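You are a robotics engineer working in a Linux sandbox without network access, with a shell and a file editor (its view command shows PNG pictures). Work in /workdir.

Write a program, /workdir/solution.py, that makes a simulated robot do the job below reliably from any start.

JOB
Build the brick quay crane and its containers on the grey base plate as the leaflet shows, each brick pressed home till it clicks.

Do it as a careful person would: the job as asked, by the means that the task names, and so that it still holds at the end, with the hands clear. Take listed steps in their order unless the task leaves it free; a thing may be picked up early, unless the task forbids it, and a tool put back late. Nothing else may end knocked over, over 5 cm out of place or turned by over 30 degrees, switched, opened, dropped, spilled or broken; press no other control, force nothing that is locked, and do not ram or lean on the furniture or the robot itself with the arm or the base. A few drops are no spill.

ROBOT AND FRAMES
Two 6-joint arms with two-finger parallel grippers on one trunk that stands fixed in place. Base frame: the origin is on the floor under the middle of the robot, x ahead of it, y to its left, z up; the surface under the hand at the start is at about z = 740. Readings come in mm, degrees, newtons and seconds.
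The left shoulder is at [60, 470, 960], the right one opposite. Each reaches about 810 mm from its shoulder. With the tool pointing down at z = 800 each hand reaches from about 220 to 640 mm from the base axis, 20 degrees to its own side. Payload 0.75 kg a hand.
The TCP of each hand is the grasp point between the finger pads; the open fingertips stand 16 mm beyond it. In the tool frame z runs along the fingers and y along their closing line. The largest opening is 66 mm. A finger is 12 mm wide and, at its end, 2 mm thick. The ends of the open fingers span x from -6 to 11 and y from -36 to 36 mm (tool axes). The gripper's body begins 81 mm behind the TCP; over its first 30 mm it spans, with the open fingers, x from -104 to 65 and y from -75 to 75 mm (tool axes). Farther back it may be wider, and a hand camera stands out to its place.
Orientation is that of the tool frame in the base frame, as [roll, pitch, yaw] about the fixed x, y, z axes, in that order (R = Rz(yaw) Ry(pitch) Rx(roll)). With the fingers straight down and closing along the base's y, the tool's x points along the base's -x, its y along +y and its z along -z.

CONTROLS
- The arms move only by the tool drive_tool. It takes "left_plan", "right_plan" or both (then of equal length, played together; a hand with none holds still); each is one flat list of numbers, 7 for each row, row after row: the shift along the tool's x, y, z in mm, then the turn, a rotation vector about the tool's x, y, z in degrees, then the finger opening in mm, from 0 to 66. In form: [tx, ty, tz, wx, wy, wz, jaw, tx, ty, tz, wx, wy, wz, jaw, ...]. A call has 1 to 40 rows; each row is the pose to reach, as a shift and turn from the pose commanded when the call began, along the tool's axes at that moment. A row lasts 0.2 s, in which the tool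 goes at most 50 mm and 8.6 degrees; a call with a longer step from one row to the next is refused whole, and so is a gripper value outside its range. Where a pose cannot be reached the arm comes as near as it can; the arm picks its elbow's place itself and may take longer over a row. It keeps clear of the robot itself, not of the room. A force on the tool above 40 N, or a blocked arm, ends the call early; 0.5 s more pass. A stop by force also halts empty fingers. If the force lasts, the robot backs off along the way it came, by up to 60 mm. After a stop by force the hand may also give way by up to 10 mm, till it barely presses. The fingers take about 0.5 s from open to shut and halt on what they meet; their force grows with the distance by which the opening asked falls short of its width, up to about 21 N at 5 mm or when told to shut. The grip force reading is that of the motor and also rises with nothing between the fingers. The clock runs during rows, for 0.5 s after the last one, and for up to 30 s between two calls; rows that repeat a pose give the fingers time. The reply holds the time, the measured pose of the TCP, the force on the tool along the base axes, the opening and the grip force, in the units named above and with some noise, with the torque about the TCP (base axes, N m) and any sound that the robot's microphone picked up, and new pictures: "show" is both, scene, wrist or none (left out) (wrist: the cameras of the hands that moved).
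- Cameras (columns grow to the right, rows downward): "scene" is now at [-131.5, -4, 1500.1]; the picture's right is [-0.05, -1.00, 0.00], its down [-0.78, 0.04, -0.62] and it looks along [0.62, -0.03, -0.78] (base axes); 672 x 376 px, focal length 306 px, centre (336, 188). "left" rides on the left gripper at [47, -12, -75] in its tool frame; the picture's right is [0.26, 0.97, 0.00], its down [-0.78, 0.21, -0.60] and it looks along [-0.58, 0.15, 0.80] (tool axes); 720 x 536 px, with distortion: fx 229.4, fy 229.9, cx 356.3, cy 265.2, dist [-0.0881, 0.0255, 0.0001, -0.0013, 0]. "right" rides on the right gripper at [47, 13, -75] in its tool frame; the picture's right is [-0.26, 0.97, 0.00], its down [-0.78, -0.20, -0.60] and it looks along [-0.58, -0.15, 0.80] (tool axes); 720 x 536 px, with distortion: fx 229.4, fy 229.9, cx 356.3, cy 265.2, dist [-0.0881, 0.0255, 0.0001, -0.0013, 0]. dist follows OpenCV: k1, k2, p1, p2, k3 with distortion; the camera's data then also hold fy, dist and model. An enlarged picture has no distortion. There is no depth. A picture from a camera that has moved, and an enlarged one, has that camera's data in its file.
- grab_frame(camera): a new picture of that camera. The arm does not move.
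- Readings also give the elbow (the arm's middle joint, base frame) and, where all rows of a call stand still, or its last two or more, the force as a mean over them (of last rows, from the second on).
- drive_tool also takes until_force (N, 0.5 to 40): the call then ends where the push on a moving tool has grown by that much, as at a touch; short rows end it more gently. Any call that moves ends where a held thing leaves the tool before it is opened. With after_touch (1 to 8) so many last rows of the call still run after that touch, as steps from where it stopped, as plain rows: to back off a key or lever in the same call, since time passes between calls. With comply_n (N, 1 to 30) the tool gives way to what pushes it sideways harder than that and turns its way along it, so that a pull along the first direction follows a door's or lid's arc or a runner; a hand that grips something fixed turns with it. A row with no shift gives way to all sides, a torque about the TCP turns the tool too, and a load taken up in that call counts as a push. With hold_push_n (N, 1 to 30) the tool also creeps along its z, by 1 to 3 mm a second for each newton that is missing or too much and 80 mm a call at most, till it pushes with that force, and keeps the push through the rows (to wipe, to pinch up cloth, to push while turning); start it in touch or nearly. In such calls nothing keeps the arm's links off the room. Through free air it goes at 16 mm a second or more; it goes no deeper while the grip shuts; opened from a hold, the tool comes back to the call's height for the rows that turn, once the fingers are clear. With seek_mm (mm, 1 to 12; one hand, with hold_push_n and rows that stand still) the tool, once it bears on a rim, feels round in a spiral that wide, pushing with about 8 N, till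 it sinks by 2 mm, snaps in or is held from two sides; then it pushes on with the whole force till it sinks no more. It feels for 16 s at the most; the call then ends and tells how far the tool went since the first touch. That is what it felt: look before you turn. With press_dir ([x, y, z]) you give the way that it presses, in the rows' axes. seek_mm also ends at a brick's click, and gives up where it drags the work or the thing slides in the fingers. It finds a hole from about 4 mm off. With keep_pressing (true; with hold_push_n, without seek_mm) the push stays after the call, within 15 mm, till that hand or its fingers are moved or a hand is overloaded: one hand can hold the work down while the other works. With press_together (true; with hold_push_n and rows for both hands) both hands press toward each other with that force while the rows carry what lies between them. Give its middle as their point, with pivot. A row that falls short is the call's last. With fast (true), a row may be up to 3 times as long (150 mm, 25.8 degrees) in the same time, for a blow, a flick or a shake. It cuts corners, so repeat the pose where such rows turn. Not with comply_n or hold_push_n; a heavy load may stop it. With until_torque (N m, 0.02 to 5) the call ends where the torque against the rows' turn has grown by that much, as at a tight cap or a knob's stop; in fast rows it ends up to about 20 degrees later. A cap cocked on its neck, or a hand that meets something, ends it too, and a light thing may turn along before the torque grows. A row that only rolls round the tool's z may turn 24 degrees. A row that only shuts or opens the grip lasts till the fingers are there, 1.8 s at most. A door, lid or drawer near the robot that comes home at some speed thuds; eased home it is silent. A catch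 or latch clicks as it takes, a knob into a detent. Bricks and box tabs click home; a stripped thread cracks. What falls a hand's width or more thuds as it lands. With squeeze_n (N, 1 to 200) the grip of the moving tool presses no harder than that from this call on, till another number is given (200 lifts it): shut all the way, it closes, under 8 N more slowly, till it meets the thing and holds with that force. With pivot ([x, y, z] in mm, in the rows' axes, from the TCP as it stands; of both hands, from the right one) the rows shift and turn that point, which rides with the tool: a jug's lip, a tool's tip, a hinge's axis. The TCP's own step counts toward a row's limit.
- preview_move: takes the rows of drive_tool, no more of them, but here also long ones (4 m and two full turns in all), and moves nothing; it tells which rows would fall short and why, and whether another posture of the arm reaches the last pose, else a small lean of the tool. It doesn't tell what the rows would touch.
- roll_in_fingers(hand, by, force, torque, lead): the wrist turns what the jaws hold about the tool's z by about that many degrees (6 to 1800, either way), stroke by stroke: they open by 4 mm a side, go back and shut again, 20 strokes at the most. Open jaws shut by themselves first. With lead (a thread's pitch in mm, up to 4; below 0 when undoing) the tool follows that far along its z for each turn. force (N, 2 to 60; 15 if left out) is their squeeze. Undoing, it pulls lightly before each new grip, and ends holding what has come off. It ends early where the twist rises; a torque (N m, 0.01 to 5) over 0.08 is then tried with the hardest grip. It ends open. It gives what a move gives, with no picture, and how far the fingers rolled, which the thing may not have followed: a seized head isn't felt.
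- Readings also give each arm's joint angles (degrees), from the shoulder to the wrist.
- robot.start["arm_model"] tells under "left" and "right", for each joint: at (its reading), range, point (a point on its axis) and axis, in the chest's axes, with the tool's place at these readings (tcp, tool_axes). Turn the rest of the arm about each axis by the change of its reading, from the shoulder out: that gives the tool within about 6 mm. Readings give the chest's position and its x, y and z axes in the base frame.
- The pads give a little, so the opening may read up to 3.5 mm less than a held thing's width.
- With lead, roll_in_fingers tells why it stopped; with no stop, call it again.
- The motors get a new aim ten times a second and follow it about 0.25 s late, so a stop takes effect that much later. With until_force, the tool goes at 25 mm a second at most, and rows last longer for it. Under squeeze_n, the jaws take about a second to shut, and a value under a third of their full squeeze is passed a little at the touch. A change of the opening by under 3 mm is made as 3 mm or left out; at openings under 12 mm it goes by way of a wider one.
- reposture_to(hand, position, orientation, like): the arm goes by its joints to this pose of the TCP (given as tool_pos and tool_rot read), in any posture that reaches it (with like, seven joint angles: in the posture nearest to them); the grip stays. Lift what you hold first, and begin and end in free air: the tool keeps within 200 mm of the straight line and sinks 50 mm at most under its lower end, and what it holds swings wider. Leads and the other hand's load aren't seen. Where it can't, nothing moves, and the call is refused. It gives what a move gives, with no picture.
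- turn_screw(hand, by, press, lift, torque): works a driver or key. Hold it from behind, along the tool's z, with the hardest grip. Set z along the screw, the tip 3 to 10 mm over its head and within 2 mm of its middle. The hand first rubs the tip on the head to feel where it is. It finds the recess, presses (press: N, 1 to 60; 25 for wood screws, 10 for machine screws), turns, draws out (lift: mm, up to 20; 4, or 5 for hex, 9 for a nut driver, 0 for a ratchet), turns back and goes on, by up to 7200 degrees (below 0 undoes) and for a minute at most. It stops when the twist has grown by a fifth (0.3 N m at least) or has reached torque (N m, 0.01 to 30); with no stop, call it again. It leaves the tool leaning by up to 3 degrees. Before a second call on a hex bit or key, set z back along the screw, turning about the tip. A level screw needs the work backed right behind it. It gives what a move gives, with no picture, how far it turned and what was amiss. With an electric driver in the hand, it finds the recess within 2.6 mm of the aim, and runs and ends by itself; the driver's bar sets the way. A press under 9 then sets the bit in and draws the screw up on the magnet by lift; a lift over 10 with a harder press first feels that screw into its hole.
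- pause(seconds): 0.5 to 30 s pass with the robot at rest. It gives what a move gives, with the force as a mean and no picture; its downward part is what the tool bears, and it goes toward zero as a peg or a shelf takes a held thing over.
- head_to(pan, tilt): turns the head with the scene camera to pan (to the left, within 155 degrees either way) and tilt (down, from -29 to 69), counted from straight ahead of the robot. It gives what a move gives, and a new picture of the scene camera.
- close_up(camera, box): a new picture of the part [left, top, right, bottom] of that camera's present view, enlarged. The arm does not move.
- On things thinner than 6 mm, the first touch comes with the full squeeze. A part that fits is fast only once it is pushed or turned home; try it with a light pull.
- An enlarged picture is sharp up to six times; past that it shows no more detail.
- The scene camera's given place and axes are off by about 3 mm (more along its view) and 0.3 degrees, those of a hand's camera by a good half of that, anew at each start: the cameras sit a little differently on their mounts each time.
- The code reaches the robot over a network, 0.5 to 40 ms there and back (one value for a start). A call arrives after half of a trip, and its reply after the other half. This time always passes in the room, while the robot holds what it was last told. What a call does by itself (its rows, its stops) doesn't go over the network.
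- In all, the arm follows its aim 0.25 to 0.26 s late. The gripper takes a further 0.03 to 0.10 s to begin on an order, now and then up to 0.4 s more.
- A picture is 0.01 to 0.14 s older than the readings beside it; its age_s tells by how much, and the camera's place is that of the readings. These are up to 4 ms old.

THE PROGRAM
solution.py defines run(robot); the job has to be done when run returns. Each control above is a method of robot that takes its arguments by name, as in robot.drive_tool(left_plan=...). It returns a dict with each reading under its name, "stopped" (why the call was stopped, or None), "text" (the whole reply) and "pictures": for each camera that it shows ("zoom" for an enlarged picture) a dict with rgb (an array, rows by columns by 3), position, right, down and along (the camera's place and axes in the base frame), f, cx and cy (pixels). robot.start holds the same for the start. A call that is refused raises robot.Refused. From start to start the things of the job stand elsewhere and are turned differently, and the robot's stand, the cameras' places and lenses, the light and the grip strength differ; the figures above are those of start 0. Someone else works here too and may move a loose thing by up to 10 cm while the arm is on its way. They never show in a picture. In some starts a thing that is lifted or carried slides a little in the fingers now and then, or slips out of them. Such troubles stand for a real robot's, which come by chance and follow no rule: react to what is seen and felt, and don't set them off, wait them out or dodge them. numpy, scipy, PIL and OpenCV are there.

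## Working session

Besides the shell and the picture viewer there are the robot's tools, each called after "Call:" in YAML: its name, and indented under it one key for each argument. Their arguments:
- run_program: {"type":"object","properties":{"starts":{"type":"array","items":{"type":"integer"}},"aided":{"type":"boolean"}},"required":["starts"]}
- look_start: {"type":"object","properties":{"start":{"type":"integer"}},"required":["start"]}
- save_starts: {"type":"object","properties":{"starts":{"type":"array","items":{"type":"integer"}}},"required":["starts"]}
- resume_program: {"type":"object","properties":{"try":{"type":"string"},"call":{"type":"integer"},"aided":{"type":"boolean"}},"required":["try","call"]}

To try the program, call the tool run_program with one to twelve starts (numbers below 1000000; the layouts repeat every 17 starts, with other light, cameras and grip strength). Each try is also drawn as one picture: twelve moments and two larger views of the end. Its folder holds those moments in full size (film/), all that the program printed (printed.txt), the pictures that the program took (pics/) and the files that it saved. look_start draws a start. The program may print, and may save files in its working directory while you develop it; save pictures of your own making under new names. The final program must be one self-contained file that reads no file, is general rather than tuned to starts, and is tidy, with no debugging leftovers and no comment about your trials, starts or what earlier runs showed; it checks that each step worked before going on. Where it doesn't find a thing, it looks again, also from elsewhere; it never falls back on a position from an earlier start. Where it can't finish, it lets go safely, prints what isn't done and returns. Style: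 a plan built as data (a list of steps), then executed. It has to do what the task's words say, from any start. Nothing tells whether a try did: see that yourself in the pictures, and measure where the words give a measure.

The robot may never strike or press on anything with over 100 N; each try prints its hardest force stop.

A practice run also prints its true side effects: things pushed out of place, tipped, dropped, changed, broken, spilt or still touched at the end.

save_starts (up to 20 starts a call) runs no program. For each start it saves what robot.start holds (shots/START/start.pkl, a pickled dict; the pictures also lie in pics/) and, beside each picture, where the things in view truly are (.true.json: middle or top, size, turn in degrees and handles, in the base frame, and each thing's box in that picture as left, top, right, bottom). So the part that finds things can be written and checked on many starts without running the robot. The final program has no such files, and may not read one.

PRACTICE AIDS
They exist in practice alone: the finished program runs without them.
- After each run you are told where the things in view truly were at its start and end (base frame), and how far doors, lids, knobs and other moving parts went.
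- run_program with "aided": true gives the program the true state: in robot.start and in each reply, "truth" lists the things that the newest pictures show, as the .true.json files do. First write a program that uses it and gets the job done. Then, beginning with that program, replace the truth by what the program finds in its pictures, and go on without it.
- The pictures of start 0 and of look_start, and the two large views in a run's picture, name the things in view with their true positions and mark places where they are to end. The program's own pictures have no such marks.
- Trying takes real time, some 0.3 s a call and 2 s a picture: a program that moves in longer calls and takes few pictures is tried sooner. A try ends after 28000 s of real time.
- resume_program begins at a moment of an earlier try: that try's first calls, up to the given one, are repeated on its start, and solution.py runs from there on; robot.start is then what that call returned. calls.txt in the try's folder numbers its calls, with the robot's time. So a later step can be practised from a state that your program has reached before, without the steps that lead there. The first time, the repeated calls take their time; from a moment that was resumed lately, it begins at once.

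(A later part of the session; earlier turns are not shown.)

View /tmp/first_last.png

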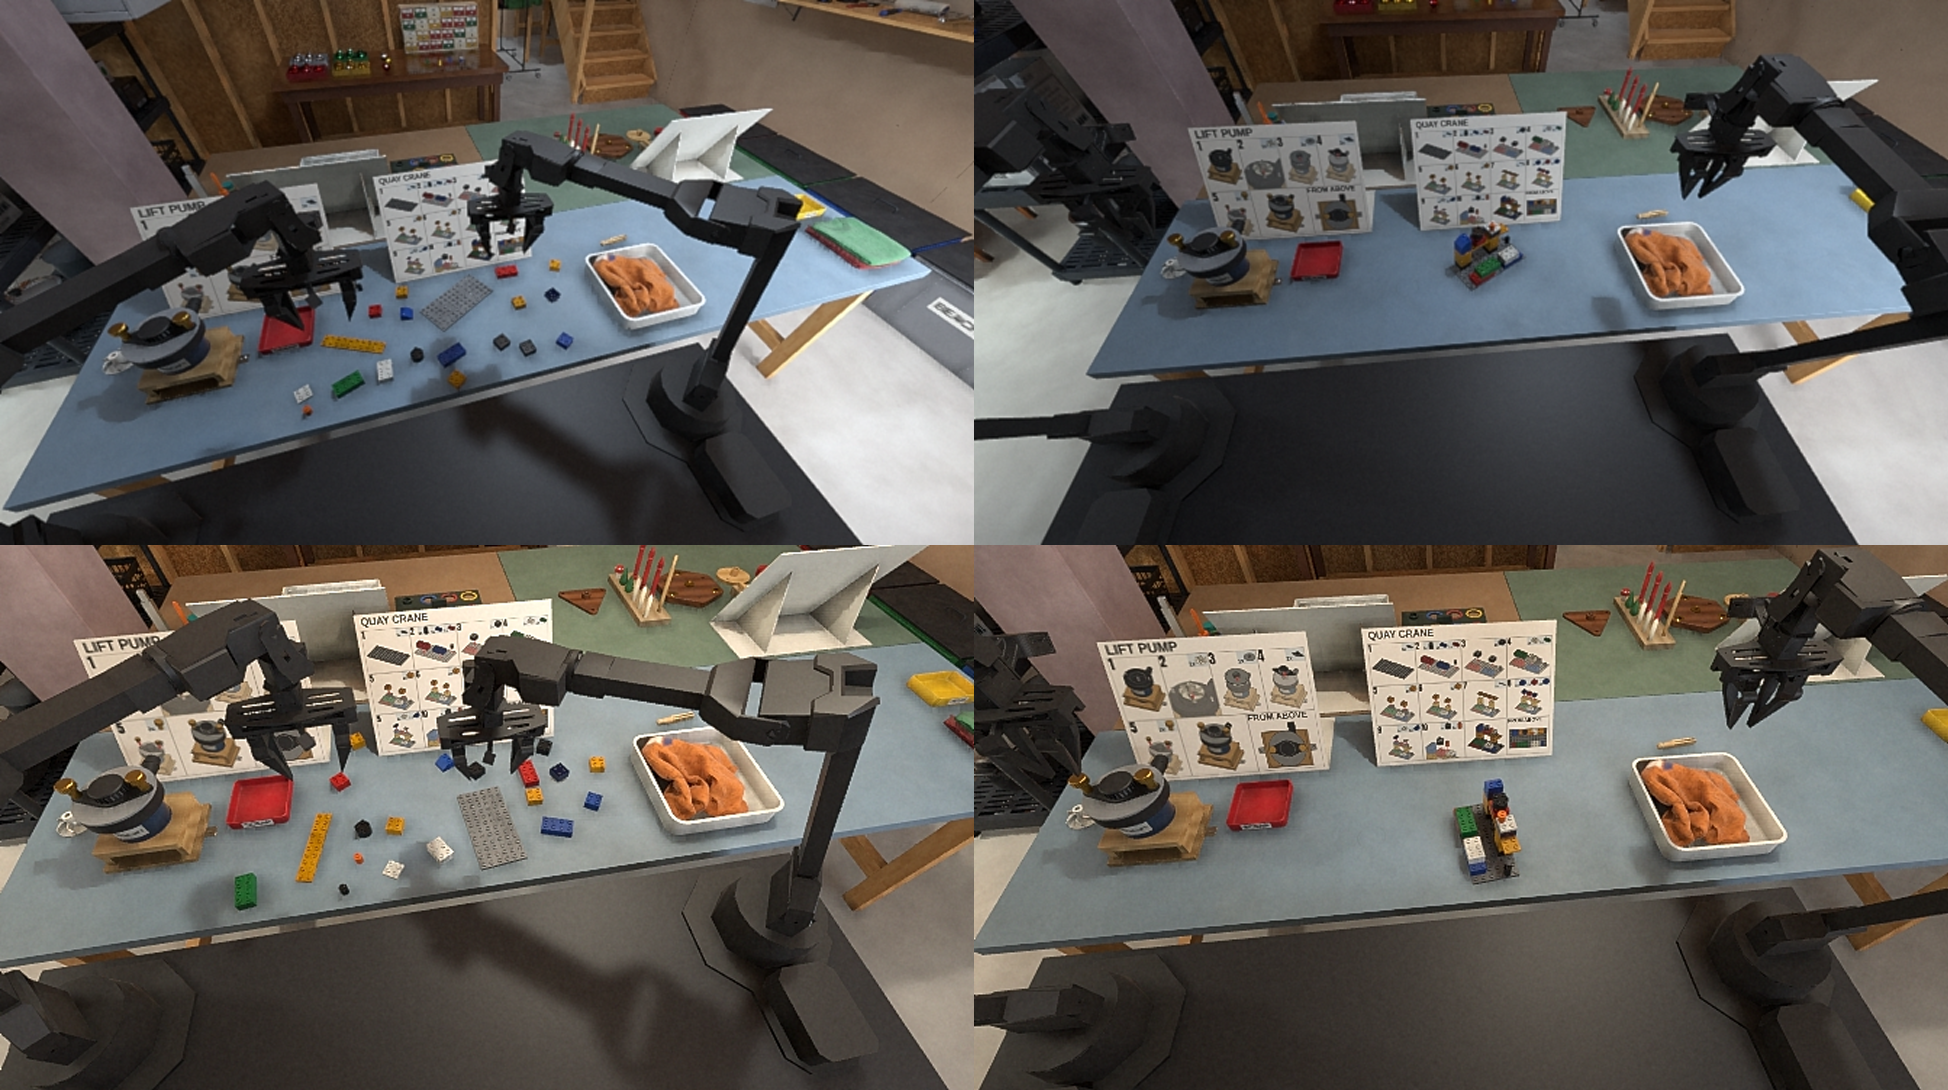

